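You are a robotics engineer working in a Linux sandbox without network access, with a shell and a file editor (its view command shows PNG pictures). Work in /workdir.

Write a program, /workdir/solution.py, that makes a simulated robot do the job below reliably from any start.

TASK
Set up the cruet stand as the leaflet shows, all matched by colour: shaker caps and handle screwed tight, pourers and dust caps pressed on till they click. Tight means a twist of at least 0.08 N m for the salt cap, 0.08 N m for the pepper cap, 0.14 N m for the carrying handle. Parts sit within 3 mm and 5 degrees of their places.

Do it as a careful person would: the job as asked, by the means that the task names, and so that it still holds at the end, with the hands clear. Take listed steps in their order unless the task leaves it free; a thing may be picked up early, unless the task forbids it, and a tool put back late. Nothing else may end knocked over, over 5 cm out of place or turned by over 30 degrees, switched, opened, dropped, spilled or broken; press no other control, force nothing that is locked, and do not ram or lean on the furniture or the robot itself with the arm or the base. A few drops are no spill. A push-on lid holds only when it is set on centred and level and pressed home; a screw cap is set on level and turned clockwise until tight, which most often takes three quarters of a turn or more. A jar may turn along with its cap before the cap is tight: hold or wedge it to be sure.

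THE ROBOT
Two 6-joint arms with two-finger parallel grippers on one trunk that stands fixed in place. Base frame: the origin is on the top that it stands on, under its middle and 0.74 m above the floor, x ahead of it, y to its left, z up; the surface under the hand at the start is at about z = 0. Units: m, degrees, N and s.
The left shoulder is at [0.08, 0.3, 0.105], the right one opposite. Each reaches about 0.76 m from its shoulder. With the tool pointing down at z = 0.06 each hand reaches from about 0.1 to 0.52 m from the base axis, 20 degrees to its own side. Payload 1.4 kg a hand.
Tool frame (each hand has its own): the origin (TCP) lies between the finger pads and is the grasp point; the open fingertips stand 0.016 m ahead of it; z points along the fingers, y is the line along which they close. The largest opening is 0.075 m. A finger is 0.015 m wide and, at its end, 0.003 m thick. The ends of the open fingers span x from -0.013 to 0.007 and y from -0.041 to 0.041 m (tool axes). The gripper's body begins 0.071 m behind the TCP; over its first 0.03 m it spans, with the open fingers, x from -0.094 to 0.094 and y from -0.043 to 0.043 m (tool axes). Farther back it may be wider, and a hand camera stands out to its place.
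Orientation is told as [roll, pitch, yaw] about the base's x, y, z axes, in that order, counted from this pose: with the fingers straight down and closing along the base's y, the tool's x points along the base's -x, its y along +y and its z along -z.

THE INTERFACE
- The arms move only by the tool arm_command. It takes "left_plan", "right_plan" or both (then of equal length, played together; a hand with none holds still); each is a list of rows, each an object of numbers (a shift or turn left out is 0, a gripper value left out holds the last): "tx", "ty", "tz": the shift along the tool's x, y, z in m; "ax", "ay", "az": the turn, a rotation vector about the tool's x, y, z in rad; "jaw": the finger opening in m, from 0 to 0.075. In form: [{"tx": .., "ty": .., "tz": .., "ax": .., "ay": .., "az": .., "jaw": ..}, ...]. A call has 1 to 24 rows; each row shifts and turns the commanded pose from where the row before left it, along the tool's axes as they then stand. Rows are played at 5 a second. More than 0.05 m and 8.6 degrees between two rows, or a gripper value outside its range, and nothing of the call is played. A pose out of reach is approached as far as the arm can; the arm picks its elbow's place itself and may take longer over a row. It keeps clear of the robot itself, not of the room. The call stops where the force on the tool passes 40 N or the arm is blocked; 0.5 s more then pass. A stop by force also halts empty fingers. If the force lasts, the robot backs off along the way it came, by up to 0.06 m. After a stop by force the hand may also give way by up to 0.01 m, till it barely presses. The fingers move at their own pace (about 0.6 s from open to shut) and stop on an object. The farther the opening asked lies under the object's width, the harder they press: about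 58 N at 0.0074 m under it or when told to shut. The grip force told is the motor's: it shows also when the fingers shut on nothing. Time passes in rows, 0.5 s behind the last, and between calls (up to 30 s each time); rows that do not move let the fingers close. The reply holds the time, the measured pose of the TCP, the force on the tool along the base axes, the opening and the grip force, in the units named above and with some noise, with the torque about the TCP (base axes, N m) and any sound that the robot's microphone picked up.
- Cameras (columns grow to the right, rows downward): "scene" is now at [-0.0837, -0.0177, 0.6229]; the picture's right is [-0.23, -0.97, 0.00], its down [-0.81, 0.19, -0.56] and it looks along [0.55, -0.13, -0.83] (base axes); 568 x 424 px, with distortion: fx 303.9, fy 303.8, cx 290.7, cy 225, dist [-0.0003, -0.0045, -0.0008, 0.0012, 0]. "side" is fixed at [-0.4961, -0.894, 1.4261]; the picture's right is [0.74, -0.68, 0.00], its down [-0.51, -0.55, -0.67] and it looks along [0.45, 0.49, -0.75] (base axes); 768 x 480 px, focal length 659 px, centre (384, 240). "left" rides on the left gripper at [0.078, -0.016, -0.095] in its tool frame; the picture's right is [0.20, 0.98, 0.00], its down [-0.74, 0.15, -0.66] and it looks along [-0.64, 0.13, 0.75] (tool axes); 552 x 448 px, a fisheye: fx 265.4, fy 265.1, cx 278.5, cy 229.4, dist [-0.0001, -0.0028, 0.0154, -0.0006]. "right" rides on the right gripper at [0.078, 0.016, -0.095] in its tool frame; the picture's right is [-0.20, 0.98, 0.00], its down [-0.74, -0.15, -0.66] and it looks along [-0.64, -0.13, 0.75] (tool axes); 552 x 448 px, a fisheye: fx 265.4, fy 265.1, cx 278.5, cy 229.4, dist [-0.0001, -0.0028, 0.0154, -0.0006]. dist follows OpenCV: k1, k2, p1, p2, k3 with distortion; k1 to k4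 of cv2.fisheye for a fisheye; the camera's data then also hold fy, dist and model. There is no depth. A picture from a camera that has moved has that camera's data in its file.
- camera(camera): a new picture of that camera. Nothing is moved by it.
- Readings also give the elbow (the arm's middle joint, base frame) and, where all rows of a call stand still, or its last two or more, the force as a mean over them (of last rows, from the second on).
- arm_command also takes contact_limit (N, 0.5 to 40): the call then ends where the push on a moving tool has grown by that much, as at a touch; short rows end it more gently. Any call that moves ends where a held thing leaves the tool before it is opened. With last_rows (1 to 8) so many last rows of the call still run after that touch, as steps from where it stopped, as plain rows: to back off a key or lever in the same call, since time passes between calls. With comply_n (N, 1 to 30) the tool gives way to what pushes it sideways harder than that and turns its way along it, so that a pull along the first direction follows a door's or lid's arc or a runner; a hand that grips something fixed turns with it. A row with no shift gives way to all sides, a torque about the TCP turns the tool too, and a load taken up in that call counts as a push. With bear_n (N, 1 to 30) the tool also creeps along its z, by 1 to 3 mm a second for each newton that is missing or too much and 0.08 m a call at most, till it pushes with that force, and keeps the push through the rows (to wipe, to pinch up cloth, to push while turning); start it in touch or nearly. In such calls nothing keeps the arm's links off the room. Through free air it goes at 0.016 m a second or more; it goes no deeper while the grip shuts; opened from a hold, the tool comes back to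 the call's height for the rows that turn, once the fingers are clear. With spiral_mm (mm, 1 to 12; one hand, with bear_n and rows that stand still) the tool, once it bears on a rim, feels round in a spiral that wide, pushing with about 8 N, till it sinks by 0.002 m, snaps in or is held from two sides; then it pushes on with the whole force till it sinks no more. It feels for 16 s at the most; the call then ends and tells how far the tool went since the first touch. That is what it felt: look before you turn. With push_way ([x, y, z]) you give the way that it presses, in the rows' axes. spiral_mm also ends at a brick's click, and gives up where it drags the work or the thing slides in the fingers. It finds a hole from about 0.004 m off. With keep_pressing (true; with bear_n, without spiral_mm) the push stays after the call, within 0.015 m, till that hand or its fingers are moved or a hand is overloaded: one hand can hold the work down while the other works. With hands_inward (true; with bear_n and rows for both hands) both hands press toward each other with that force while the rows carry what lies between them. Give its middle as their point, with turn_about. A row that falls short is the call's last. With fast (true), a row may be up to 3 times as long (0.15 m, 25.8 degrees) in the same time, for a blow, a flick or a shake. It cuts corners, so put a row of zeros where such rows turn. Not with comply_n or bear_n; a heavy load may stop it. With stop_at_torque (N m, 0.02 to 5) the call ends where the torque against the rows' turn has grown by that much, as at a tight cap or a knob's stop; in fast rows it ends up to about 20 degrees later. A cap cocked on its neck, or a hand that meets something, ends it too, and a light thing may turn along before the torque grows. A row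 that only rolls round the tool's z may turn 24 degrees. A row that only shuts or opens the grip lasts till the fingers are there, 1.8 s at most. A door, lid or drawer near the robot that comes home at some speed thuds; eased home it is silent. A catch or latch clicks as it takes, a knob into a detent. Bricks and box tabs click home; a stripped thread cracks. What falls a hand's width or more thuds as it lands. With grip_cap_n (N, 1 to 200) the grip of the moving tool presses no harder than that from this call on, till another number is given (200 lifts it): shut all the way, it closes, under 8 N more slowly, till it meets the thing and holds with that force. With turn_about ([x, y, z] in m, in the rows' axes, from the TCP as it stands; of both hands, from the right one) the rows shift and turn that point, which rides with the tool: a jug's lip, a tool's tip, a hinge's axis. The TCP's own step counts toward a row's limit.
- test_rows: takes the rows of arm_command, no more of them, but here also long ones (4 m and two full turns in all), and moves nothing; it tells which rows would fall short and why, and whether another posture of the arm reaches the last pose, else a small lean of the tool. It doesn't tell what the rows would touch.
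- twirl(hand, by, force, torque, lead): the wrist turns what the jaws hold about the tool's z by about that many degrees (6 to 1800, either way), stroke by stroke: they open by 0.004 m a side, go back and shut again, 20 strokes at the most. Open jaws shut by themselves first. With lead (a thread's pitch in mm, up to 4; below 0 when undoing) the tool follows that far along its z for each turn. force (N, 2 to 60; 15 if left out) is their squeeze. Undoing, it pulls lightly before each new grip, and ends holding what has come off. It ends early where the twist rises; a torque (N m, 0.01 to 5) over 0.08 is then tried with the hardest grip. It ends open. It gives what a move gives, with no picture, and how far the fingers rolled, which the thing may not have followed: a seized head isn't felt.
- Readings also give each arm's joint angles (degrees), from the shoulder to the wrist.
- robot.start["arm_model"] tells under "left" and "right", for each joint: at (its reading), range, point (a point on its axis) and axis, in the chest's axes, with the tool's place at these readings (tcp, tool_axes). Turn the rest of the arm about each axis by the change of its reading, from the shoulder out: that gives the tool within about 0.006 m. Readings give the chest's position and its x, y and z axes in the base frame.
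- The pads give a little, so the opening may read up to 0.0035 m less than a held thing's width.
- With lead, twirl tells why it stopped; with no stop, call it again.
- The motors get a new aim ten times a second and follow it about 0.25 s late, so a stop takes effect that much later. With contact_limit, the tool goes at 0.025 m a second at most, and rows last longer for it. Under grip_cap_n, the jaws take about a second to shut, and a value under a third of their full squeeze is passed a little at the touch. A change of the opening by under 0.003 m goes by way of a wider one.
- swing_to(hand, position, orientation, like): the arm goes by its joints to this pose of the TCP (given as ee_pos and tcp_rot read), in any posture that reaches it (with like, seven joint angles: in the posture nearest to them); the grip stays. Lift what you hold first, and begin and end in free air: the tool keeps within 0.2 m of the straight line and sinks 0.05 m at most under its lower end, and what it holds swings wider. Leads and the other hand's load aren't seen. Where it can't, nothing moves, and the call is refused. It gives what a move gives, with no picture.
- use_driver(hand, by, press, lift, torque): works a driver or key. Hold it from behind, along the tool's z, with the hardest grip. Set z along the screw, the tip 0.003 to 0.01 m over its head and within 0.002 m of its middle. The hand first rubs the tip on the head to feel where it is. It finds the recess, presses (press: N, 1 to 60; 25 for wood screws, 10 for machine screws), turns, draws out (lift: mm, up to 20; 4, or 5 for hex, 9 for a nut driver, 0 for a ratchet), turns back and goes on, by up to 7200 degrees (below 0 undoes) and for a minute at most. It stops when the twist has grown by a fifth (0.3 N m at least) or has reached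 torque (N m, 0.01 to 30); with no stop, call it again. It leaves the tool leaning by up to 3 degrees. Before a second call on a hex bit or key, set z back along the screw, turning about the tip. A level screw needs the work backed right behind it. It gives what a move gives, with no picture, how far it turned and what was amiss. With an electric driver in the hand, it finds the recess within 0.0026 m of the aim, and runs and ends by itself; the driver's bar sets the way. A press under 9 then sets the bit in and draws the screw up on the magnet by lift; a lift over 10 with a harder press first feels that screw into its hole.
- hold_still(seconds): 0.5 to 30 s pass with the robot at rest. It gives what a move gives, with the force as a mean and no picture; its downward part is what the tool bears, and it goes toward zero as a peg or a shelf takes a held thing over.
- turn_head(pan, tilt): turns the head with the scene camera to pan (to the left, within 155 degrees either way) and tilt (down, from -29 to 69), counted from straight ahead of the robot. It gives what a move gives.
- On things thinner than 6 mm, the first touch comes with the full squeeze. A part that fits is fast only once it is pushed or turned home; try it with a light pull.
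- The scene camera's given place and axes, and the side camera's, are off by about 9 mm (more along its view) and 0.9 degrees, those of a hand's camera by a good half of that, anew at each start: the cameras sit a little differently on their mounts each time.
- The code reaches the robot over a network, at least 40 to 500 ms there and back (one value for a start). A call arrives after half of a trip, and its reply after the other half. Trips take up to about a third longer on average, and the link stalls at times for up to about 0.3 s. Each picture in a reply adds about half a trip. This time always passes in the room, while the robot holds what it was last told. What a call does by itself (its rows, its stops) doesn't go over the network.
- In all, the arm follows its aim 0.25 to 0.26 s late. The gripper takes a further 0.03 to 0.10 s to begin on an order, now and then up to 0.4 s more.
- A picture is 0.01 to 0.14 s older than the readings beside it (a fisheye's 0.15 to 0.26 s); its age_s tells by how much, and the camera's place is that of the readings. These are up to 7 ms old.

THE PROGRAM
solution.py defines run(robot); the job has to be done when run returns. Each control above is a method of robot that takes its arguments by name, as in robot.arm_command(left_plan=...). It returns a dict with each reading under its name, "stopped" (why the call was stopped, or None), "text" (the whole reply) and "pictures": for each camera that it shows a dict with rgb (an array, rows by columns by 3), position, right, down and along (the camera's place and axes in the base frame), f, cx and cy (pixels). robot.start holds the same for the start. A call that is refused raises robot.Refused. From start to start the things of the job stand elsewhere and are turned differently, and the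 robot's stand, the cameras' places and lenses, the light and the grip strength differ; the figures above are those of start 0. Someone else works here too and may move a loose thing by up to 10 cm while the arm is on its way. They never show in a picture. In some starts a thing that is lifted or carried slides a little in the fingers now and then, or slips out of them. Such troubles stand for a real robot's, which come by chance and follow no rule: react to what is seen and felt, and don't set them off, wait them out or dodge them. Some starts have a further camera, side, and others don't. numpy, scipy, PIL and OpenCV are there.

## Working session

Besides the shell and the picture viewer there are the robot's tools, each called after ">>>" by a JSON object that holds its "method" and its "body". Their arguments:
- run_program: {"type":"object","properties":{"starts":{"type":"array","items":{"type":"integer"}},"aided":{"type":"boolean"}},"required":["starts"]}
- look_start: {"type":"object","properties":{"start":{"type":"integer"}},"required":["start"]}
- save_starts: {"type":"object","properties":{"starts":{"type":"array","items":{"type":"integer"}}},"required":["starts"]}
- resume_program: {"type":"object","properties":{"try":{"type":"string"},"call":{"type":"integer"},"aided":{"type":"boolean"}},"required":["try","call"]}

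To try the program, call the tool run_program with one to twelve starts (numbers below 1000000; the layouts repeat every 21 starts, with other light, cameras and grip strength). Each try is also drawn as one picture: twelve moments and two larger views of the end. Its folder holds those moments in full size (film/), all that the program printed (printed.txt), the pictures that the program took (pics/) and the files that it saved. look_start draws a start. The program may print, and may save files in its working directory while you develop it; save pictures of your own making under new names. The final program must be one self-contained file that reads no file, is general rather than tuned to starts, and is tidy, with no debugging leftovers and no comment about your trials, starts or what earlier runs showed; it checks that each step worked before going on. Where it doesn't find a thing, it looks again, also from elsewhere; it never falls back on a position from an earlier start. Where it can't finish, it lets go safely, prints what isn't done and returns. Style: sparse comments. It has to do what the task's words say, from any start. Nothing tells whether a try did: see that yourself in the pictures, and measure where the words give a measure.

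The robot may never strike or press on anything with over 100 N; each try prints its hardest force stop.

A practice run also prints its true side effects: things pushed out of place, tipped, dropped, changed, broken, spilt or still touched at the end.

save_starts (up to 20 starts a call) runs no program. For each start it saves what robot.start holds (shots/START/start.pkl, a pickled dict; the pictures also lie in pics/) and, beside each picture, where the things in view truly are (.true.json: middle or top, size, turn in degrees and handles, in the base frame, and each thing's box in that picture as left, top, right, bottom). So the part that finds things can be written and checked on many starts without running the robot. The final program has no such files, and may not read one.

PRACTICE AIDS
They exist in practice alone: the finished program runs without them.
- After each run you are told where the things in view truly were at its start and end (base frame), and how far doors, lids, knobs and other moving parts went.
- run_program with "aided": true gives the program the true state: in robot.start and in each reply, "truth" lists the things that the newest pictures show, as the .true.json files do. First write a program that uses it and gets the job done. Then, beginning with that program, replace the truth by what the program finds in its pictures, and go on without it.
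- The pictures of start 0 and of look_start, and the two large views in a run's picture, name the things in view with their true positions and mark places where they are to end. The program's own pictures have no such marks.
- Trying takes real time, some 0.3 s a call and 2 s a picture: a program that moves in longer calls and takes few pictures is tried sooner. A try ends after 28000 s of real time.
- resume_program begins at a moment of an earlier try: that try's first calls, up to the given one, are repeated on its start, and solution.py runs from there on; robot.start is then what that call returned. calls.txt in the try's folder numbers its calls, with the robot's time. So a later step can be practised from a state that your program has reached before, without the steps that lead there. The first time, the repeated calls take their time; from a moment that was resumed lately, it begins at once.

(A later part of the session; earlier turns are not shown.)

```bash
cd /workdir; cat src/bench.py src/things.py src/plan.py
```

```text
# ---- The robot at its table: looking, and finding free ways

class Bench:
    CEILING = 0.235

    def __init__(self, robot):
        self.robot, self.belief, self.arms = robot, Belief(), []
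        self.arms = [Arm(self, side) for side in ('left', 'right')]
        self.head = Body(self.belief)
        self.board = Body(self.belief, board_shape(), 'board')
        self.things, self.views = [], []
        self.keep_high, self.clicks = True, 0
        self.random = np.random.default_rng(0)

    def call(self, name, **arguments):
        try:
            reply = getattr(self.robot, name)(**arguments)
        except self.robot.Refused as refusal:
            raise Trouble(f'{name} was refused: {refusal}') from None
        self.clicks += any(word in str(reply.get('heard')) for word in ('snap', 'click'))
        for arm in self.arms:
            arm.take(reply)
        return reply

    def other(self, arm):
        return self.arms[arm is self.arms[0]]

    def scene(self):
        return [body for body in [self.board] + self.things if body.local is not None]

    def on_board(self, P, margin=0.0):
        return np.all(np.abs(apply(inv(self.board.pose()), P)[..., :2]) < vec(0.165, 0.43) - margin, -1)

    def resting(self, shape, R, point):
        """The pose of a shape that is turned by R and let down on the board or the table, its middle over the point."""
        T = pose(point - R @ shape.middle, R)
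        P = apply(T, shape.corners)
        return raised(T, np.max(self.board.pose()[2, 3] + BOARD_TOP * self.on_board(P) - P[:, 2]))

    def turn_head(self, pan, tilt):
        self.call('turn_head', pan=pan, tilt=tilt)
        self.head.local = None

    def views_from(self, *arms):
        """New pictures from the hands' cameras and, for None, from the head's."""
        time.sleep(0.35)
        pictures = []
        for arm in arms:
            name = arm.side if arm else 'scene'
            pictures.append(Picture(self.robot.camera(camera=name)['pictures'][name]))
            if arm:
                arm.moved_to(arm.chain.ik(pictures[-1].given @ inv(arm.mount))[0])
            elif self.head.local is None:
                self.head.put(pictures[-1].given, spread(7, 8, 0.7, 0.7))
        return [self.view(picture, arm) for picture, arm in zip(pictures, arms)]

    def view(self, picture, arm):
        shapes = [(PALM, a.pose()) for a in self.arms] + [(f.shape, f.pose()) for a in self.arms for f in a.fingers]
        balls = []
        for a in self.arms:
            rest = a.balls()[2 * len(FINGER_BALLS) + len(PALM_BALLS):]
            balls += [rest[6:] if a is arm else rest + (0, 0, 0, 0.002), [(*(a.chain.foot - (0, 0, z)), 0.058) for z in (0, 0.06)]]
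        return View(picture, arm.camera if arm else self.head, shapes, np.vstack(balls))

    def look(self, *cameras, thing=None, guesses=()):
        """Correct the estimate by new pictures. Of the guesses at where a thing has got to, the one that fits best is taken."""
        views = self.views_from(*cameras)
        before, best = self.belief.save(), None
        for guess in (None, *guesses):
            self.belief.restore(before)
            if guess:
                thing.put(*guess)
            sightings = self.agree(views)
            score = quality([s for s in sightings if s.body is thing])
            if best is None or score > best[0] + 0.03:
                best = score, sightings, self.belief.save()
            trace('      guess', thing and thing.name, '%.2f' % score, level=2)
            if best[0] > 0.7:
                break
        self.belief.restore(best[2])
        self.keep(views)
        return best[1]

    def agree(self, views):
        """Align with the views; where one does not fit, doubt the arm that took it and then leave it out."""
        before = self.belief.save()
        for doubt in (0.6, 2.0, None):
            sightings = self.belief.align(views, self.scene(), self.scene())
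            poor = [v for v in views if quality([s for s in sightings if s.view is v]) < 0.36]
            if not poor:
                return sightings
            self.belief.restore(before)
            for view in poor if doubt else ():
                (view.camera.carrier or view.camera).loosen(spread(4, 4, 1, 1) * doubt)
        views = [v for v in views if v not in poor]
        return self.belief.align(views, self.scene(), self.scene())

    def keep(self, views):
        for view in views:
            view.freeze(self.board)
        self.views = (self.views + views)[-8:]

    def clearance(self, arm, q, jaw, moved=(), spare=(), others=True, load=True):
        """Least distance of the arm at each posture from everything, and the same with some grace for what may be near."""
        hand, (links, link_radii), T = arm.hand_balls(jaw), arm.link_balls(q), arm.chain.fk(q)
        if arm.load and load:
            hand = np.vstack([np.c_[apply(arm.load.local, arm.load.skin), np.zeros(len(arm.load.skin))], hand])
        P = np.concatenate([apply(T, hand[:, :3]), links], 1)
        radii = np.r_[hand[:, 3], link_radii]
        hard = P[..., 2] - radii
        hard[:, :len(hand)] -= self.CEILING * self.keep_high
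        soft = hard + 0.012
        poses = dict(moved)
        obstacles = [(b.shape, poses.get(b, b.pose()), b in spare or b is self.board) for b in self.scene() if b in poses or not b.rides_on(arm)]
        obstacles += [(MAST, np.eye(4), False)] + [(PEDESTAL, pose(a.chain.foot), False) for a in self.arms]
        for shape, M, near in obstacles:
            L = (P - M[:3, 3]) @ M[:3, :3]
            close = np.all((L > shape.low - 0.03 - radii[:, None]) & (L < shape.high + 0.03 + radii[:, None]), -1)
            if shape is PEDESTAL and np.allclose(M[:3, 3], arm.chain.foot):
                close[:, len(hand):] = False
            d = shape.distance(L[close]) - np.broadcast_to(radii, close.shape)[close]
            hard[close], soft[close] = np.minimum(hard[close], d), np.minimum(soft[close], d + 0.008 * near)
        rest = [(P[:, :len(hand):3], radii[:len(hand):3], links[:, :8], link_radii[:8]),
                (P[:, len(hand) - 1:len(hand)], radii[len(hand) - 1:len(hand)], links[:, :9], link_radii[:9])]
        if others:
            balls = self.other(arm).balls()
            big = radii > 0.0065
            balls = np.vstack([balls[:2 * len(FINGER_BALLS):5], balls[2 * len(FINGER_BALLS):]])
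            some = big | (np.arange(len(radii)) % 4 == 0)
            rest.append((P[:, some], radii[some] + 0.012, balls[None, :, :3], balls[:, 3]))
        apart = np.min([ball_gap(*pair) for pair in rest], 0)
        return np.minimum(hard.min(1), apart).clip(max=0.03), np.minimum(soft.min(1), apart).clip(max=0.03)

    def exits(self, arm, q):
        """Postures above and behind q, by which a way may leave it or reach it."""
        T = arm.chain.fk(q)
        back = unit((arm.chain.foot - T[:3, 3]) * (1, 1, 0))
        turns = np.array([expm(np.cross(UP, back) * np.radians(a)) for a in (0, 8, 16, 25, 40)])
        shifts = [rise * UP + retreat * back for rise in (0.03, 0.06, 0.1, 0.15, 0.2) for retreat in (0, 0.06, 0.12)]
        found = []
        for shift in shifts + [-0.05 * T[:3, 2], 0.05 * back]:
            options, margins = arm.chain.ik(pose(T[:3, 3] + shift, turns @ T[:3, :3]))
            found += list(options[margins > 2][:1])
        return found

    def route(self, arm, goal, jaw):
        """The shortest way to the goal posture, through a net of postures, that keeps clear of everything."""
        ends = np.array([arm.posture(), goal])
        tips, room = arm.chain.fk(ends)[:, :3, 3], self.clearance(arm, ends, jaw)[0]
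        most_tilt = arm.load and tilt_of(arm.chain.fk(ends) @ arm.load.local).max() + 27

        def free(q):
            T = arm.chain.fk(q)
            away = norm(T[:, None, :3, 3] - tips, axis=2) + 0.1 * np.abs(q[:, None] - ends).max(2)
            clear = self.clearance(arm, q, jaw)[0] >= np.minimum((np.minimum(room, 0.012) - 0.002 + 0.2 * away).min(1), 0.02)
            return clear & (tilt_of(T @ arm.load.local) <= most_tilt) if arm.load else clear

        share = self.random.uniform(-0.2, 1.2, (120, 1))
        high = ends[0] + share * (goal - ends[0]) + self.random.normal(0, 0.25, (120, 6))
        high[:, 1:4] = np.radians(self.random.uniform((-50, 50, 10), (25, 125, 85), (120, 3)))
        stops = np.vstack([*self.exits(arm, ends[0]), *self.exits(arm, goal), high[arm.chain.margin(high) > 5]])
        stops = np.vstack([ends, stops[free(stops)][:70]])
        P = arm.chain.fk(stops)[:, :3, 3]
        lengths = norm(P[:, None] - P, axis=2) + 0.05 * np.abs(stops[:, None] - stops).sum(2) + 0.03
        legs = {}
        for _ in range(500):
            before, way, here = dijkstra(lengths, indices=1, return_predecessors=True)[1], [], 0
            while here != 1:
                there = before[here]
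                if there < 0:
                    return None
                if (here, there) not in legs:
                    steps = np.abs(stops[there] - stops[here]) @ vec(0.5, 0.5, 0.5, 0.3, 0.2, 0.12) / 0.012
                    legs[here, there] = np.linspace(stops[here], stops[there], 3 + int(steps))
                    if not (free(legs[here, there][1::6]).all() and free(legs[here, there]).all()):
                        lengths[here, there] = lengths[there, here] = 0
                        break
                way.append(legs[here, there])
                here = there
            else:
                return way
        return None

    def travel(self, arm, goal, jaw=None):
        width = arm.width if jaw is None else max(jaw, arm.width)
        paths = self.route(arm, goal, width)
        if paths is None and not self.other(arm).grip:
            self.park(self.other(arm))
            paths = self.route(arm, goal, width)
        if paths is None:
            raise Trouble(f'the {arm.side} arm finds no free way')
        self.drive(arm, paths, jaw)

    def drive(self, arm, paths, jaw=None):
        arm.follow(paths, 0.7 if arm.load else 1.0, jaw)
        if np.degrees(np.abs(arm.posture() - paths[-1][-1]).max()) > 3.5:
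            raise Trouble(f'the {arm.side} arm was stopped on its way')

    def rise(self, arm):
        """Straight up until the fingers are above everything that may stand on the table."""
        T = arm.pose()
        ahead = unit((T[:3, 3] - arm.chain.foot) * (1, 1, 0))
        turns = np.array([expm(np.cross(ahead, UP) * np.radians(a)) for a in range(0, 70, 2)])
        path = [arm.posture()]
        for z in np.arange(T[2, 3] + 0.02, self.CEILING + 0.06, 0.02):
            options, margins = arm.chain.ik(pose(vec(*T[:2, 3], z), turns @ T[:3, :3]))
            path += list(options[margins > 3][:1])
        if len(path) > 1:
            arm.follow([np.array(path)])

    def rest_posture(self, arm):
        return np.radians([20 * arm.outward, -32, 78, 92, 0, 0])

    def parked(self, arm):
        return np.degrees(np.abs(arm.posture() - self.rest_posture(arm)).max()) < 8

    def park(self, arm):
        if not self.parked(arm):
            paths = self.route(arm, self.rest_posture(arm), arm.width)
            if paths is None:
                raise Trouble(f'the {arm.side} arm finds no way back')
            self.drive(arm, paths)

    def viewpoints(self, arm, points, distance, elevation, through=(), unlike=()):
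        """The best postures from which the hand's camera sees the points, about that far and that steeply."""
        n, target, random, other = 12000, points.mean(0), self.random, self.other(arm)
        shapes = [(b.shape, inv(b.pose())) for b in self.scene() + other.fingers if b not in through] + [(PALM, inv(other.pose()))]
        own = [(f.shape, pose((0, -sign * arm.OPEN / 2, 0))) for f, sign in zip(arm.fingers, (1, -1))] + [(PALM, np.eye(4))]
        links = other.balls()[2 * len(FINGER_BALLS) + len(PALM_BALLS):]

        def rank(q):
            T = arm.chain.fk(q)
            eyes, P = apply(T, arm.camera.local[:3, 3]), apply(inv(T), points)
            rays, way = unit(apply(inv(arm.camera.local), P)), unit(target - eyes)
            hidden = (rays[..., 2] < 0.58) | (np.abs(rays[..., 1]) > 0.71)
            for shape, M in own:
                hidden |= shape.hides(apply(M, arm.camera.local[:3, 3]), apply(M, P.reshape(-1, 3)), 0.003).reshape(hidden.shape)
            for k, point in enumerate(points):
                hidden[:, k] |= passes(point, eyes, links[:, :3], links[:, 3])
                for shape, M in shapes:
                    hidden[:, k] |= shape.hides(apply(M, point), apply(M, eyes))
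            cost = 6 * hidden.mean(1) + 2.5 * np.abs(np.log(norm(target - eyes, axis=1) / distance)) + 0.15 * np.abs(q - arm.posture()).sum(1)
            cost += ((np.degrees(np.arcsin(-way[:, 2])) - elevation) / 22) ** 2 + 4 * (1 - rays.mean(1) @ vec(0, -0.26, 0.966))
            for eye in unlike:
                cost += 4 * (way @ unit(target - eye)) ** 2
            best = np.argsort(cost)[:250]
            return q[best[self.clearance(arm, q[best], arm.OPEN)[0] > 0.018]]

        R = rotz(random.uniform(0, 360, n)) @ roty(90 + np.clip(elevation + random.normal(0, 15, n), 8, 88)) @ rotz(random.uniform(0, 360, n))
        eyes = target - R[..., 2] * distance * random.uniform(0.9, 1.8, (n, 1))
        q, margins = arm.chain.ik(pose(eyes, R @ roty(random.uniform(-35, 35, n)) @ rotx(random.uniform(-40, 5, n))) @ inv(arm.camera.local))
        q = q[margins > 5][:1200]
        for step in (6, 3, 0):
            q = rank(q)[:20] if len(q) else q
            if len(q) and step:
                near = np.repeat(q, 400 // len(q), 0)
                near += np.radians(step) * random.normal(size=near.shape)
                q = np.vstack([q, near[arm.chain.margin(near) > 5]])
        return q

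    def peer(self, arm, points, distance, elevation, **wishes):
        for farther in (1, 1.2, 1.5):
            for q in self.viewpoints(arm, points, distance * farther, elevation, **wishes)[:1]:
                paths = self.route(arm, q, arm.OPEN)
                if paths:
                    self.drive(arm, paths, arm.OPEN)
                    return True
            trace('   no viewpoint', arm.side, farther)
        return False


def ball_gap(A, a, B, b):
    square = np.sum(A * A, -1)[:, :, None] + np.sum(B * B, -1)[:, None] - 2 * A @ np.swapaxes(B, 1, 2)
    return (np.sqrt(np.maximum(square, 0)) - a[:, None] - b).min((1, 2))


def around(point, radius, height=0.0):
    return point + np.vstack([circle(radius, z, n=6) for z in (-height, height)] + [np.zeros(3)])


# ---- The parts, the ways to hold them and their seats

class Grip:
    """The part's axis, at a height, runs between the pads so far ahead of the TCP; the hand leans from that axis.
    Flats repeat with a period and square up when gripped. In mm and degrees."""

    def __init__(self, height, lean, cost, width, period=0, ahead=13, span=None):
        self.lean, self.cost, self.period = lean, cost, period
        self.height, self.width, self.ahead, self.span = vec(height, width, ahead, span or width) / 1000

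    def tools(self, azimuths):
        return tool_pose(self.height * UP, np.asarray(azimuths, float), self.lean) @ pose(-self.ahead * UP)

    def azimuths(self):
        return np.arange(0, 360, self.period or 15)

    def opening(self, spare):
        return min(self.span + spare, Arm.OPEN)


def grips(heights, leans, best, *rest, cost=0.0, **options):
    return [Grip(h, lean, cost + 0.3 * k + abs(lean - best) / 50, *rest, **options) for k, h in enumerate(heights) for lean in leans]


STEEP = (-40, -30, -15, 0, 10, 20, 30, 40, 50)
ASKEW = (-135, -125, -110, -90, -70, -55, 60, 75, 90, 110, 125, 135, 150, 180, -150)
KINDS = {
    'shaker': (shaker_shape, grips((28, 34), STEEP, 10, 38, 90) + grips((30,), ASKEW, 90, 38, 90, 5, cost=2), 1.0, 40),
    'cruet': (cruet_shape, grips((55, 66), STEEP, 10, 46, 90) + grips((55,), ASKEW, 90, 46, 90, 5, cost=2), 1.5, 45),
    'cap': (cap_shape, grips((6, 8), STEEP, 10, 35) + grips((8,), ASKEW, 90, 35, ahead=12, cost=2), 0.1, 25),
    'pourer': (pourer_shape, grips((19, 21), STEEP, 10, 26) + grips((20,), ASKEW, 90, 26, ahead=11, cost=2), 0.1, 25),
    'dust cap': (dust_cap_shape, grips((8, 11), STEEP, 10, 15) + grips((11,), ASKEW, 90, 15, cost=2), 0.0, 20),
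    'handle': (handle_shape, grips((100, 85), (60, 70, 80, 90), 70, 7.8, ahead=9) + grips((100, 80), (70, 80, 90, -90), 70, 7.8, cost=1)
               + grips((176,), range(-30, 71, 10), 30, 6, 180, 0, 52, cost=1), 0.8, 50)}

SEATED_GRIPS = {'cap': grips((6,), (0, 10, 20, 30), 10, 35), 'pourer': grips((31,), STEEP, 10, 10.7, span=26),
                'handle': grips((105, 95), (70, 80), 75, 7.8, ahead=5, span=14)}
RING_GRIPS = grips((176,), (20, 30, 40, 50, 60), 30, 6, 180, -4, 52)


class Thing(Body):
    def __init__(self, belief, name, kind, colour):
        make, self.grips, self.weight, self.squeeze = KINDS[kind]
        super().__init__(belief, make(colour), name)
        self.kind, self.colour, self.tried = kind, colour, []
        self.symmetry = {'shaker': 90, 'cruet': 90, 'handle': 180}.get(kind, 0)
        rings = [circle(half[0], z, middle, 8) if is_round else rectangle(*half[:2], z, middle)
                 for middle, half, is_round in self.shape.blocks
                 for z in np.linspace(middle[2] - half[2], middle[2] + half[2], 2 + int(half[2] / 0.01))]
        self.skin = np.vstack(rings)

    def attitudes(self, step):
        """The turns in which it can rest: upright first, then on its side and on its head."""
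        side = rotx(92) if self.kind == 'handle' else roty(90)
        upright = [rotz(yaw) for yaw in range(0, self.symmetry or 1, step)]
        return upright + [rotz(yaw) @ side for yaw in range(0, 360, step)] + [roty(180)] * ('cap' in self.kind)


class Seat:
    """Where a part belongs on its host, how deep it goes in and how high it rests until it is fastened, in mm."""

    def __init__(self, thing, host, at, depth, rest=0, pitch=0, snaps=False):
        self.thing, self.host, self.local = thing, host, pose(np.divide(at, 1000))
        self.depth, self.rest, self.pitch = vec(depth, rest, pitch) / 1000
        self.snaps, self.done = snaps, False

    def pose(self):
        return self.host.pose() @ self.local

    def miss(self):
        """Where the part is, counted from its seat."""
        return inv(self.pose()) @ self.thing.pose()

    def height(self):
        return self.miss()[2, 3]

    def level(self, height=None):
        """The pose on the seat's axis at a height, by default the part's own, turned as the part is."""
        M = self.miss()
        yaw = yaw_of(M) - (wrap(yaw_of(M), 90) if self.thing.symmetry == 90 else 0)
        return self.pose() @ pose((M[2, 3] if height is None else height) * UP, rotz(yaw))

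    def entered(self):
        if self.thing.local is None or self.host.local is None:
            return False
        M = self.miss()
        return -0.003 < M[2, 3] < self.depth - 0.002 and norm(M[:2, 3]) < 0.003 and tilt_of(M) < 8


# ---- Choosing a grasp

STANDOFF = 0.04


def backed(T, distance):
    return T @ pose(-distance * UP)


def rotation(deg):
    return pose(R=rotz(deg))


def rate(bench, arm, thing, T, holds, jaw, lift):
    """The cost of holding the thing at pose T by each of the holds; inf where that can't be done."""
    tools = T @ holds
    q, margins = arm.chain.ik(np.stack([tools, backed(tools, STANDOFF), raised(tools, lift)]))
    cost = np.full(len(tools), np.inf)
    ok = np.flatnonzero((margins[0] > 3) & (margins.min(0) > 2))
    if len(ok):
        there = bench.clearance(arm, q[:2, ok].reshape(-1, 6), jaw, {thing: T}, [thing], False, False)
        above = bench.clearance(arm, q[2, ok], jaw, {thing: raised(T, lift)}, [thing], False, False)
        hard, soft = [np.minimum(a.reshape(2, -1).min(0), b) for a, b in zip(there, above)]
        strain = 1.5 * ramp(margins.min(0)[ok], 10, 2) + 0.3 * np.abs(q[0, ok, 4]) + 0.15 * np.abs(q[0, ok, 5])
        cost[ok] = np.where(hard > 0.0008, strain + 4 * ramp(soft, 0.016, 0.002) ** 2, np.inf)
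    return cost


def best_hold(bench, arm, grip, thing, T, spare, lift):
    """The least cost of holding the thing at pose T by the grip, and that hold in the thing's frame."""
    azimuths = grip.azimuths()
    if grip.period == 180:
        azimuths = np.add.outer(azimuths, (0, -20, 20, -35, 35)).ravel()
    elif not grip.period:
        azimuths = azimuths + np.degrees(np.arctan2(T[2, 1], T[2, 0]))
    cost = rate(bench, arm, thing, T, grip.tools(azimuths), grip.opening(spare), lift)
    cost += np.abs(wrap(azimuths, grip.period)) / 30 if grip.period else 0
    return cost.min() + 3 * ramp(norm(T[:2, 3] - arm.chain.foot[:2]), 0.5, 0.8), grip.tools(azimuths[cost.argmin()])


def best_spin(bench, arm, T, lift):
    """How the held thing is best turned about its axis to be set down at T."""
    thing = arm.load
    flat = thing.symmetry == 90 or thing.symmetry == 180 and tilt_of(T) > 45
    spins = rotation(np.arange(0, 360, thing.symmetry if flat else 7.5))
    cost = rate(bench, arm, thing, T, spins @ inv(thing.local), arm.grip.opening(0.012), lift)
    if cost.min() == np.inf:
        raise Trouble(f'the {thing.name} cannot be set down as it is held')
    return spins[cost.argmin()]


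def ways_to_hold(bench, thing, grips):
    ways = [(grip.cost + 1.5 * thing.tried.count((arm, grip)), arm, grip) for arm in bench.arms for grip in grips]
    return sorted(ways, key=lambda way: way[0])


def plan_grasp(bench, thing, grips, goal=None, lift=0.0):
    """The cheapest arm, grip and hold by which to take the thing and, if there is a goal, to set it down there."""
    best = (np.inf,)
    for cost, arm, grip in ways_to_hold(bench, thing, grips):
        if cost < best[0]:
            pick, hold = best_hold(bench, arm, grip, thing, thing.pose(), 0.024, 0.03)
            cost += pick
            if cost < best[0] and goal is not None:
                cost += best_hold(bench, arm, grip, thing, goal, 0.012, lift)[0]
            if cost < best[0]:
                best = cost, arm, grip, hold
    return best[1:]


def free_places(bench, thing):
    """Poses in which the thing can rest on the board: for each way of lying, the freest place before each arm."""
    spots = np.c_[grid(0.39, 0.03), np.zeros(27 ** 2)]
    spots = apply(bench.board.pose(), spots[(np.abs(spots[:, 0] + 0.02) < 0.11) & (np.abs(spots[:, 1]) > 0.1)])
    for R in thing.attitudes(30):
        poses = np.array([bench.resting(thing.shape, R, spot) for spot in spots])
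        P = apply(poses, thing.skin).reshape(-1, 3)
        room = [b.shape.distance(apply(inv(b.pose()), P)) for b in bench.things if b is not thing and b.local is not None]
        room += [norm((P - apply(bench.board.pose(), vec(x, y, 0) / 1000))[:, :2], axis=1) - 0.016 for x, y in HOLDERS]
        room = np.where(bench.on_board(P, 0.015), np.min(room, 0), -1).reshape(len(spots), -1).min(1)
        for arm in bench.arms:
            worth = np.minimum(room, 0.07) - 0.15 * np.abs(norm(spots[:, :2] - arm.chain.foot[:2], axis=1) - 0.3)
            worth[np.sign(spots[:, 1] - bench.board.pose()[1, 3]) != arm.outward] = -1
            if room[worth.argmax()] > 0.02:
                yield poses[worth.argmax()]


def plan_regrasp(bench, thing, goal, lift):
    """The first of the cheapest series of moves, by way of free places, that gets the thing to the goal."""
    ways, places = ways_to_hold(bench, thing, thing.grips), list(free_places(bench, thing))
    own = np.array([way[0] for way in ways]) + 4

    def costs(T, spare=0.024, height=0.03):
        return np.array([best_hold(bench, arm, grip, thing, T, spare, height)[0] for _, arm, grip in ways])

    there, last = np.array([costs(T) for T in places]).reshape(-1, len(ways)), costs(goal, 0.012, lift)
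    onward = last
    for _ in range(3):
        total = there + (there + own + onward).min(1, keepdims=True)
        onward = np.minimum(last, total.min(0, initial=np.inf))
    total = total + own + costs(thing.pose())
    if total.min(initial=np.inf) == np.inf:
        raise Trouble(f'the {thing.name} cannot be grasped where it lies')
    place, way = np.unravel_index(total.argmin(), total.shape)
    _, arm, grip = ways[way]
    return arm, grip, best_hold(bench, arm, grip, thing, thing.pose(), 0.024, 0.03)[1], places[place]


def plan_stroke(bench, seat, grips):
    """The arm, grip and tool pose (from the seat, at no height) that begin the longest clockwise stroke, and its angle."""
    best = (0,)
    for cost, arm, grip in ways_to_hold(bench, seat.thing, grips):
        holds = grip.tools(yaw_of(seat.miss()) * bool(grip.period) - np.arange(0, 360, 10))
        costs = np.tile(rate(bench, arm, seat.thing, seat.level(), inv(rotation(yaw_of(seat.miss()))) @ holds, grip.opening(0.018), 0.0), 2)
        for start in (0, 1, 17, 18, 19, 35) if grip.period else range(36):
            run = costs[start:start + (5 if grip.period else 20)]
            count = np.argmin(np.r_[run < 4.5, False])
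            worth = count > 1 and 10 + count - 2 * cost - 2 * run[:count].mean() - abs(wrap(start, 18)) * bool(grip.period)
            if worth > best[0]:
                best = worth, arm, grip, holds[start], 10 * (count - 1)
    if len(best) == 1:
        raise Trouble(f'there is no room to turn the {seat.thing.name}')
    return best[1:]
```

```bash
cd /workdir; cat src/job.py src/x5.py
```

```text
# ---- The job

IN_HAND = np.r_[0.001, 0.0002, 0.001, np.radians([0.3, 2, 0.3])]
HOVER = 0.010


class Job:
    def __init__(self, robot):
        self.bench = bench = Bench(robot)
        self.belief = belief = bench.belief
        self.base = base = Body(belief, base_shape(), 'base')
        steps = [[] for _ in range(5)]
        for side, spice, tint, liquid, hue in ((1, 'salt', BLUE, 'oil', GREEN), (-1, 'pepper', DARK, 'vinegar', RED)):
            shaker, cap = [Thing(belief, f'{spice} {kind}', kind, tint) for kind in ('shaker', 'cap')]
            cruet, pourer, dust_cap = [Thing(belief, f'{liquid} {kind}', kind, hue) for kind in ('cruet', 'pourer', 'dust cap')]
            steps[0].append(Seat(shaker, base, (-40, 58 * side, 10), 18))
            steps[1].append(Seat(cap, shaker, (0, 0, 57.3), 12.7, rest=8, pitch=3))
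            steps[2].append(Seat(cruet, base, (36, 58 * side, 10), 18))
            steps[3].append(Seat(pourer, cruet, (0, 0, 104), 14, snaps=True))
            steps[4].append(Seat(dust_cap, pourer, (0, 0, 41), 13, snaps=True))
        handle = Thing(belief, 'carrying handle', 'handle', METAL)
        self.seats = sum(steps, []) + [Seat(handle, base, (0, 0, 28), 12, rest=4.5, pitch=1)]
        bench.things = [base] + [seat.thing for seat in self.seats]
        self.finder = Finder(bench, base, self.seats)
        self.origin, self.clicks = None, 0

    def prepare(self):
        bench = self.bench
        for arm, view in zip(bench.arms, bench.views_from(*bench.arms)):
            view.shapes = []
            self.belief.align([view], arm.fingers, [])
        self.clear_hands()

    def clear_hands(self):
        for arm in self.bench.arms:
            if not self.bench.parked(arm):
                self.bench.rise(arm)
        for arm in self.bench.arms:
            self.bench.park(arm)

    def complete(self, seat):
        self.clicks = self.bench.clicks
        for attempt in range(7):
            try:
                if attempt:
                    self.recover()
                trace('==', seat.thing.name)
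                if not seat.entered():
                    self.insert(self.fetch(seat), seat)
                (self.screw if seat.pitch else self.press)(seat)
                seat.done = True
                trace('DONE', seat=seat)
                return
            except Trouble as trouble:
                print(f'{seat.thing.name}: {trouble}')
                trace('TROUBLE', str(trouble))

    def recover(self):
        self.empty_hands()
        self.clear_hands()
        self.finder.update()

    def empty_hands(self):
        for arm in self.bench.arms:
            if arm.load and arm.width > 0.002:
                try:
                    self.put_down(arm, self.origin)
                except Trouble as trouble:
                    print(trouble)
            if arm.load:
                arm.load.local = arm.load = None
            if arm.grip:
                self.release(arm)

    def sees(self, thing, *cameras, guesses=()):
        sightings = self.bench.look(*cameras, thing=thing, guesses=guesses)
        trace('      sees', thing.name, [(round(s.support, 2), round(s.filled, 2), round(s.share, 2)) for s in sightings if s.body is thing], level=2)
        return any(plausible(s) for s in sightings if s.body is thing)

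    def expect(self, thing, *cameras, guesses=()):
        if not self.sees(thing, *cameras, guesses=guesses):
            raise Trouble(f'the {thing.name} is not seen where it should be')

    # Grasping

    def reach_for(self, arm, thing, grip, goal, tolerance):
        """Bring the open fingers round the thing; goal() is the tool's pose by the latest estimate."""
        bench, jaw, shift = self.bench, grip.opening(0.024 if thing.carrier is self.bench.board else 0.018), np.zeros(3)
        bench.travel(arm, arm.solve(backed(goal(), STANDOFF)), jaw)
        arm.grip = grip
        self.expect(thing, arm)
        for attempt in range(6):
            T = pose(shift) @ goal()
            arm.follow([arm.line(backed(T, 0.015)), arm.line(T, backed(T, 0.015))], 0.3)
            self.expect(thing, arm)
            miss = (inv(arm.pose()) @ goal())[:3, 3]
            trace('reach miss', miss * 1000)
            if np.all(np.abs(miss) < vec(*tolerance) / 1000 * (1 + attempt / 8)):
                return
            shift += 0.6 * arm.pose()[:3, :3] @ miss
        raise Trouble(f'the fingers do not come to rest round the {thing.name}')

    def close_on(self, arm, thing, squeeze):
        arm.set_jaw(0, squeeze)
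        trace('width', arm.width * 1000, arm.grip.width * 1000)
        if not -0.0045 < arm.width - arm.grip.width < 0.003:
            raise Trouble(f'the {thing.name} is not well between the fingers')

    def attach(self, arm, thing):
        """Take it that the closing fingers have centred the thing and squared it up."""
        grip, L = arm.grip, inv(arm.pose()) @ thing.pose()
        contact = apply(L, (grip.height + 0.005) * UP) * (1, 0, 1)
        axis = unit(L[:3, 2] * (1, 0, 1))
        R = expm(np.cross(L[:3, 2], axis)) @ L[:3, :3]
        if grip.period:
            R = R @ rotz(wrap(np.degrees(np.arctan2(-R[1, 0], R[1, 1])), grip.period))
        thing.put(arm.pose() @ pose(contact - (grip.height + 0.005) * axis, R), np.r_[0.0015, 0.0006, 0.0015, np.radians([1, 2, 1])], arm)
        arm.load = thing

    def pick(self, arm, thing, grip, hold):
        bench = self.bench
        trace('pick', arm.side, grip.lean, grip.height * 1000)
        thing.tried.append((arm, grip))
        bench.park(bench.other(arm))
        above = [q for q in bench.exits(arm, arm.solve(thing.pose() @ hold)) if arm.chain.fk(q)[2, 3] > thing.centre()[2] + 0.11]
        above = [q for q in above if bench.clearance(arm, q[None], arm.OPEN)[0][0] > 0.02]
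        if above:
            bench.travel(arm, above[0], arm.OPEN)
            self.expect(thing, arm, None)
        self.reach_for(arm, thing, grip, lambda: thing.pose() @ hold, (2.2, 3.5, 1.8) if thing.weight < 0.5 else (3, 4, 3))
        self.close_on(arm, thing, thing.squeeze)
        self.origin = thing.pose()
        self.attach(arm, thing)
        arm.glide(raised(arm.pose(), 0.03))
        self.check_hold(arm)

    def check_hold(self, arm, *others):
        thing = arm.load
        thing.loosen(IN_HAND)
        down = unit(-arm.pose()[2, :3] * (1, 0, 1))
        guesses = [(arm.pose() @ pose(slide * down) @ thing.local, 4 * IN_HAND, arm) for slide in (0.005, 0.015, 0.025)]
        before = thing.local
        self.expect(thing, arm, *others, guesses=guesses)
        trace('   hold changed', 1000 * (apply(thing.local, thing.shape.middle) - apply(before, thing.shape.middle)), gap(before, thing.local)[1], level=1)

    def detach(self, arm, T, sigma, host):
        arm.load.put(T, sigma, host)
        arm.load = None

    def release(self, arm):
        arm.relax()
        arm.set_jaw(max(arm.grip.opening(0.014), arm.width))
        arm.grip = None
        arm.glide(backed(arm.pose(), STANDOFF), 0.5)

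    def put_down(self, arm, T):
        bench, thing = self.bench, arm.load
        T = T @ best_spin(bench, arm, T, 0.03)
        bench.travel(arm, arm.solve(raised(T, 0.03) @ inv(thing.local)))
        self.check_hold(arm)
        arm.glide(raised(T, -0.002) @ inv(thing.local), 0.12, push=1, at=apply(thing.local, thing.shape.middle))
        self.detach(arm, bench.resting(thing.shape, T[:3, :3], thing.centre()), spread(3, 0.5, 1, 5), bench.board)
        self.release(arm)
        self.expect(thing, arm, None)

    def fetch(self, seat):
        bench, thing, lift = self.bench, seat.thing, seat.depth + 0.02
        for _ in range(5):
            if thing.local is None or seat.host.local is None:
                raise Trouble(f'the {thing.name} or its seat has not been found')
            plan = plan_grasp(bench, thing, thing.grips, seat.pose(), lift)
            arm, grip, hold, *place = plan or plan_regrasp(bench, thing, seat.pose(), lift)
            self.pick(arm, thing, grip, hold)
            if not place:
                return arm
            self.put_down(arm, place[0])
        raise Trouble(f'the {thing.name} cannot be turned upright')

    # Fitting

    def watch(self, arm, points, unlike=()):
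        """The cameras besides the arm's own that show the points; the other hand is brought to look from the side."""
        other, through = self.bench.other(arm), [b for b in self.bench.things if b.local is not None and b.shape.distance(apply(inv(b.pose()), points)).min() < 0.003]
        return [other] if self.bench.peer(other, points, 0.15, 22, through=through, unlike=[arm.camera.pose()[:3, 3], *unlike]) else [None]

    def jostled(self, body):
        while body is not self.bench.board:
            body.loosen(spread(1, 0.05, 0.02, 0.7) if body is self.base else spread(0.3, 0.1, 0.1, 1.5))
            body = body.carrier

    def insert(self, arm, seat):
        bench, thing, eyes = self.bench, seat.thing, []
        spin = best_spin(bench, arm, seat.pose(), seat.depth + 0.02)

        def posture(height, shift=(0, 0)):
            return arm.solve(seat.pose() @ pose((*shift, height)) @ spin @ inv(thing.local))

        bench.travel(arm, posture(seat.depth + 0.03))
        self.check_hold(arm)
        self.expect(seat.host, arm, None)
        for attempt in range(9):
            if attempt % 3 == 0:
                arm.follow([np.array([arm.posture(), posture(seat.depth + 0.02)])], 0.2)
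                mouth = apply(seat.pose(), (seat.depth + 0.01) * UP)
                cameras = self.watch(arm, around(mouth, 0.8 * thing.shape.blocks[0][1][0], 0.013), eyes)
                eyes = [bench.other(arm).camera.pose()[:3, 3]]
                self.check_hold(arm, *cameras)
            shift = bench.random.normal(0, 0.0006, 2) * (attempt > 1)
            for again in range(5):
                arm.settle(arm.lifted(posture(seat.depth, shift), HOVER), thing.local[:3, 3])
                self.check_hold(arm, *cameras)
                entry = arm.chain.fk(arm.lifted(arm.posture(), seat.depth - seat.height())) @ thing.local
                miss = inv(seat.pose() @ pose((*shift, 0))) @ entry
                trace('entry miss', miss[:2, 3] * 1000, 'tilt %.1f yaw %.1f' % (tilt_of(miss), yaw_of(miss @ inv(spin))), 'h %.1f' % (1000 * (seat.height() - seat.depth)), seat=seat)
                if norm(miss[:2, 3]) < 0.0009 + 0.0002 * again:
                    break
            arm.follow([np.array([arm.posture(), arm.lifted(arm.posture(), seat.depth - 0.008 - seat.height())])], 0.06)
            trace('in 8', seat=seat)
            arm.follow([np.array([arm.posture(), posture(seat.rest - 0.001)])], 0.06, push=1.5, at=thing.local[:3, 3])
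            self.jostled(seat.host)
            self.check_hold(arm, *cameras)
            trace('down', seat=seat)
            if seat.entered():
                return self.leave(arm, seat, cameras)
            arm.glide(raised(arm.pose(), seat.depth + 0.02 - min(seat.height(), seat.depth)), 0.15)
        raise Trouble(f'the {thing.name} does not go in')

    def leave(self, arm, seat, cameras):
        thing, held = seat.thing, seat.thing.pose()
        if seat.snaps:
            self.push(arm, seat, (5, 9))
        self.detach(arm, seat.level(seat.rest), spread(0.5, 1, 0.4, 2), seat.host)
        if seat.pitch:
            self.turn(arm, seat, 60, 30)
        self.release(arm)
        self.jostled(seat.host)
        self.expect(thing, arm, *cameras, guesses=[(held, spread(1.5, 3, 2, 3), seat.host)])
        trace('released', seat=seat)
        if not seat.entered():
            raise Trouble(f'the {thing.name} has not stayed on its seat')

    def push(self, arm, seat, forces):
        for force in forces:
            if seat.snaps and self.bench.clicks > self.clicks:
                break
            reply = arm.glide(raised(arm.pose(), -0.002), push=force, at=apply(inv(arm.pose()), seat.pose()[:3, 3]))
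            trace('push', force, vec(*reply[arm.side + '_wrist_force']), seat=seat)
            if reply['stopped']:
                break

    def press(self, seat):
        bench, thing = self.bench, seat.thing
        for most in (12, 18, 24, None):
            if seat.height() < 0.0025 and tilt_of(seat.miss()) < 4 and (bench.clicks > self.clicks or not seat.snaps):
                return
            plan = most and plan_grasp(bench, thing, SEATED_GRIPS.get(thing.kind, thing.grips))
            if not plan:
                raise Trouble(f'the {thing.name} does not go home')
            arm, grip, hold = plan
            thing.tried.append((arm, grip))
            bench.park(bench.other(arm))
            self.reach_for(arm, thing, grip, lambda: thing.pose() @ hold, (2.5, 3.5, 2))
            self.close_on(arm, thing, 45)
            self.push(arm, seat, np.linspace(3, most if seat.snaps else most / 3, 4))
            self.release(arm)
            self.jostled(thing)
            self.expect(thing, arm, guesses=[(seat.level(0), spread(0.5, 1, 0.4, 2), seat.host)])

    def turn(self, arm, seat, angle, step):
        """Turn the gripped part clockwise in steps. True once the wrist is held back in two steps running."""
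        bench, thing, frame = self.bench, seat.thing, seat.level()
        angles = np.arange(0, angle + 1, 5.0)
        path, margins = arm.chain.ik(frame @ pose(np.outer(-seat.pitch * angles / 360, UP), rotz(-angles)) @ inv(frame) @ arm.pose())
        room = bench.clearance(arm, path, arm.grip.opening(0.014), spare=[thing])[0]
        last = np.argmin(np.r_[(margins > 1.5) & (room > min(room[0], 0.004) - 0.003), False]) - 1
        at, held, turned = 0, 0, 0
        while at < last and held < 2:
            goal = min(at + (1 if held else step // 5), last)
            reply = arm.follow([path[at:goal + 1]], 0.8, push=3, at=apply(inv(arm.pose()), frame[:3, 3]))
            lag = -np.degrees(logm(arm.chain.fk(path[goal])[:3, :3] @ arm.pose()[:3, :3].T))[2]
            at, held, turned = goal, (held + 1) * (lag > 1.6), angles[goal]
            trace('turn', turned, 'lag', lag, 'M', reply[arm.side + '_torque'][2], 'w', arm.width * 1000, seat=seat)
            if reply['stopped']:
                break
        sunk = min(seat.pitch * turned / 360, seat.height())
        thing.put(seat.level(seat.height() - sunk) @ rotation(-turned), spread(0.3, 1, 0.3, 4), seat.host)
        self.jostled(seat.host)
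        return held > 1

    def stroke(self, seat, grips, squeeze, step):
        arm, grip, hold, angle = plan_stroke(self.bench, seat, grips)
        trace('stroke', arm.side, grip.lean, grip.height * 1000, angle)
        if self.bench.other(arm) not in self.watchers:
            self.bench.park(self.bench.other(arm))
        self.reach_for(arm, seat.thing, grip, lambda: seat.pose() @ pose(seat.height() * UP) @ hold, (3.5, 5, 3))
        self.close_on(arm, seat.thing, squeeze)
        tight = self.turn(arm, seat, angle, step)
        self.release(arm)
        return arm, tight

    def screw(self, seat):
        thing, self.watchers = seat.thing, []
        if thing.kind == 'handle':
            return self.screw_handle(seat)
        for count in range(12):
            arm, tight = self.stroke(seat, SEATED_GRIPS['cap'], 24 + 4 * max(count - 6, 0), 30)
            thing.loosen(spread(0, 2 * tight, 0, 0))
            self.expect(thing, arm)
            trace('stroke done', tight, seat=seat)
            if tight and seat.height() < 0.0025:
                return
        raise Trouble(f'the {thing.name} does not get tight')

    def screw_handle(self, seat):
        """Spin the handle by its rod for as long as the ring follows, then tighten it by the ring."""
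        thing, stalled = seat.thing, False
        for count in range(40):
            before = yaw_of(seat.miss())
            arm, tight = self.stroke(seat, RING_GRIPS, 16, 5) if stalled else self.stroke(seat, SEATED_GRIPS['handle'], 35, 60)
            if not self.watchers:
                self.watchers = self.watch(arm, around(apply(thing.pose(), 0.176 * UP), 0.012, 0.02))
            stroke = (before - yaw_of(seat.miss())) % 360
            guesses = [(seat.level() @ rotation(back), spread(0.3, 1, 0.3, 8), seat.host) for back in np.arange(stroke, 8, -20)]
            self.expect(thing, arm, *self.watchers, guesses=guesses)
            followed = wrap(before - yaw_of(seat.miss()) - stroke / 2, 180) + stroke / 2
            trace('stroke done', tight, 'by', stroke, 'followed', followed, seat=seat)
            if stalled and tight and seat.height() < 0.0025:
                return
            if stalled or followed < stroke / 2:
                stalled, self.watchers = not stalled or tight, []
        raise Trouble(f'the {thing.name} does not get tight')


class Finder:
    def __init__(s, bench, base, seats): s.bench, s.base, s.seats, s.first = bench, base, seats, True

    def update(s):
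        b = s.bench; robot = b.robot
        if s.first:
            s.first = False
            b.turn_head(0, 60); robot.camera(camera='scene')
            b.board.put(true_pose(robot.truth['cruet board'], b.board), spread(8, 0.5, 0.05, 1))
            s.base.put(true_pose(robot.truth['cruet base'], s.base), spread(1, 0.2, 0.05, 0.5), b.board)
            s.truthful([])
            b.look(None)
            for arm in b.arms:
                for offset, distance in (((0, 0.12, 0.03), 0.34), ((-0.06, 0.25, 0.03), 0.28)):
                    b.peer(arm, around(apply(s.base.pose(), vec(*offset) * (1, arm.outward, 1)), 0.06), distance, 50)
                    b.look(arm)
                if arm.outward < 0:
                    b.turn_head(-55, 50)
                    for p in ((0.23, -0.38, 0.08), (0.12, -0.5, 0.03), (0.28, -0.52, 0.05)):
                        b.peer(arm, around(vec(*p), 0.06), 0.3, 50); b.look(arm, None)
                    b.turn_head(0, 60)
                b.park(arm)
            s.truthful([x.thing for x in s.seats if x.thing.local is None]); b.keep_high = False
        else:
            S = b.look(None)
            s.truthful([x.thing for x in s.seats if not x.entered()], True)

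    def truthful(s, things, check=False):
        b = s.bench; truth = b.robot.truth
        off = s.base.pose()[:3, 3] - true_pose(truth['cruet base'], s.base)[:3, 3]
        if norm(off) > 0.02: print('BASE MOVED', off); s.base.put(true_pose(truth['cruet base'], s.base), spread(8, .2, .05, 3), b.board); off = 0 * off
        for t in things or [x.thing for x in s.seats if x.thing.name in truth]:
            T = pose(off) @ true_pose(truth[t.name], t)
            if check and t.local is not None and norm(t.centre() - apply(T, t.shape.middle)) < 0.006: continue
            if check: print('REFOUND', t.name, truth[t.name]['centre'], truth[t.name]['tilt'], None if t.local is None else t.centre())
            t.put(T, spread(4, 0.2, 0.1, 5) if tilt_of(T) < 1 or tilt_of(T) > 179 else spread(4, 3, 8, 10), b.board)


def run(robot):
    robot = hook(robot)
    try:
        job = Job(robot)
        job.prepare(); job.finder.update()
        for seat in job.seats:
            job.complete(seat)
            if not seat.done: break
        job.empty_hands(); job.clear_hands()
        print('done', sum(s.done for s in job.seats), 't', robot.t)
    except Exception:
        traceback.print_exc()
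    robot.save()
```

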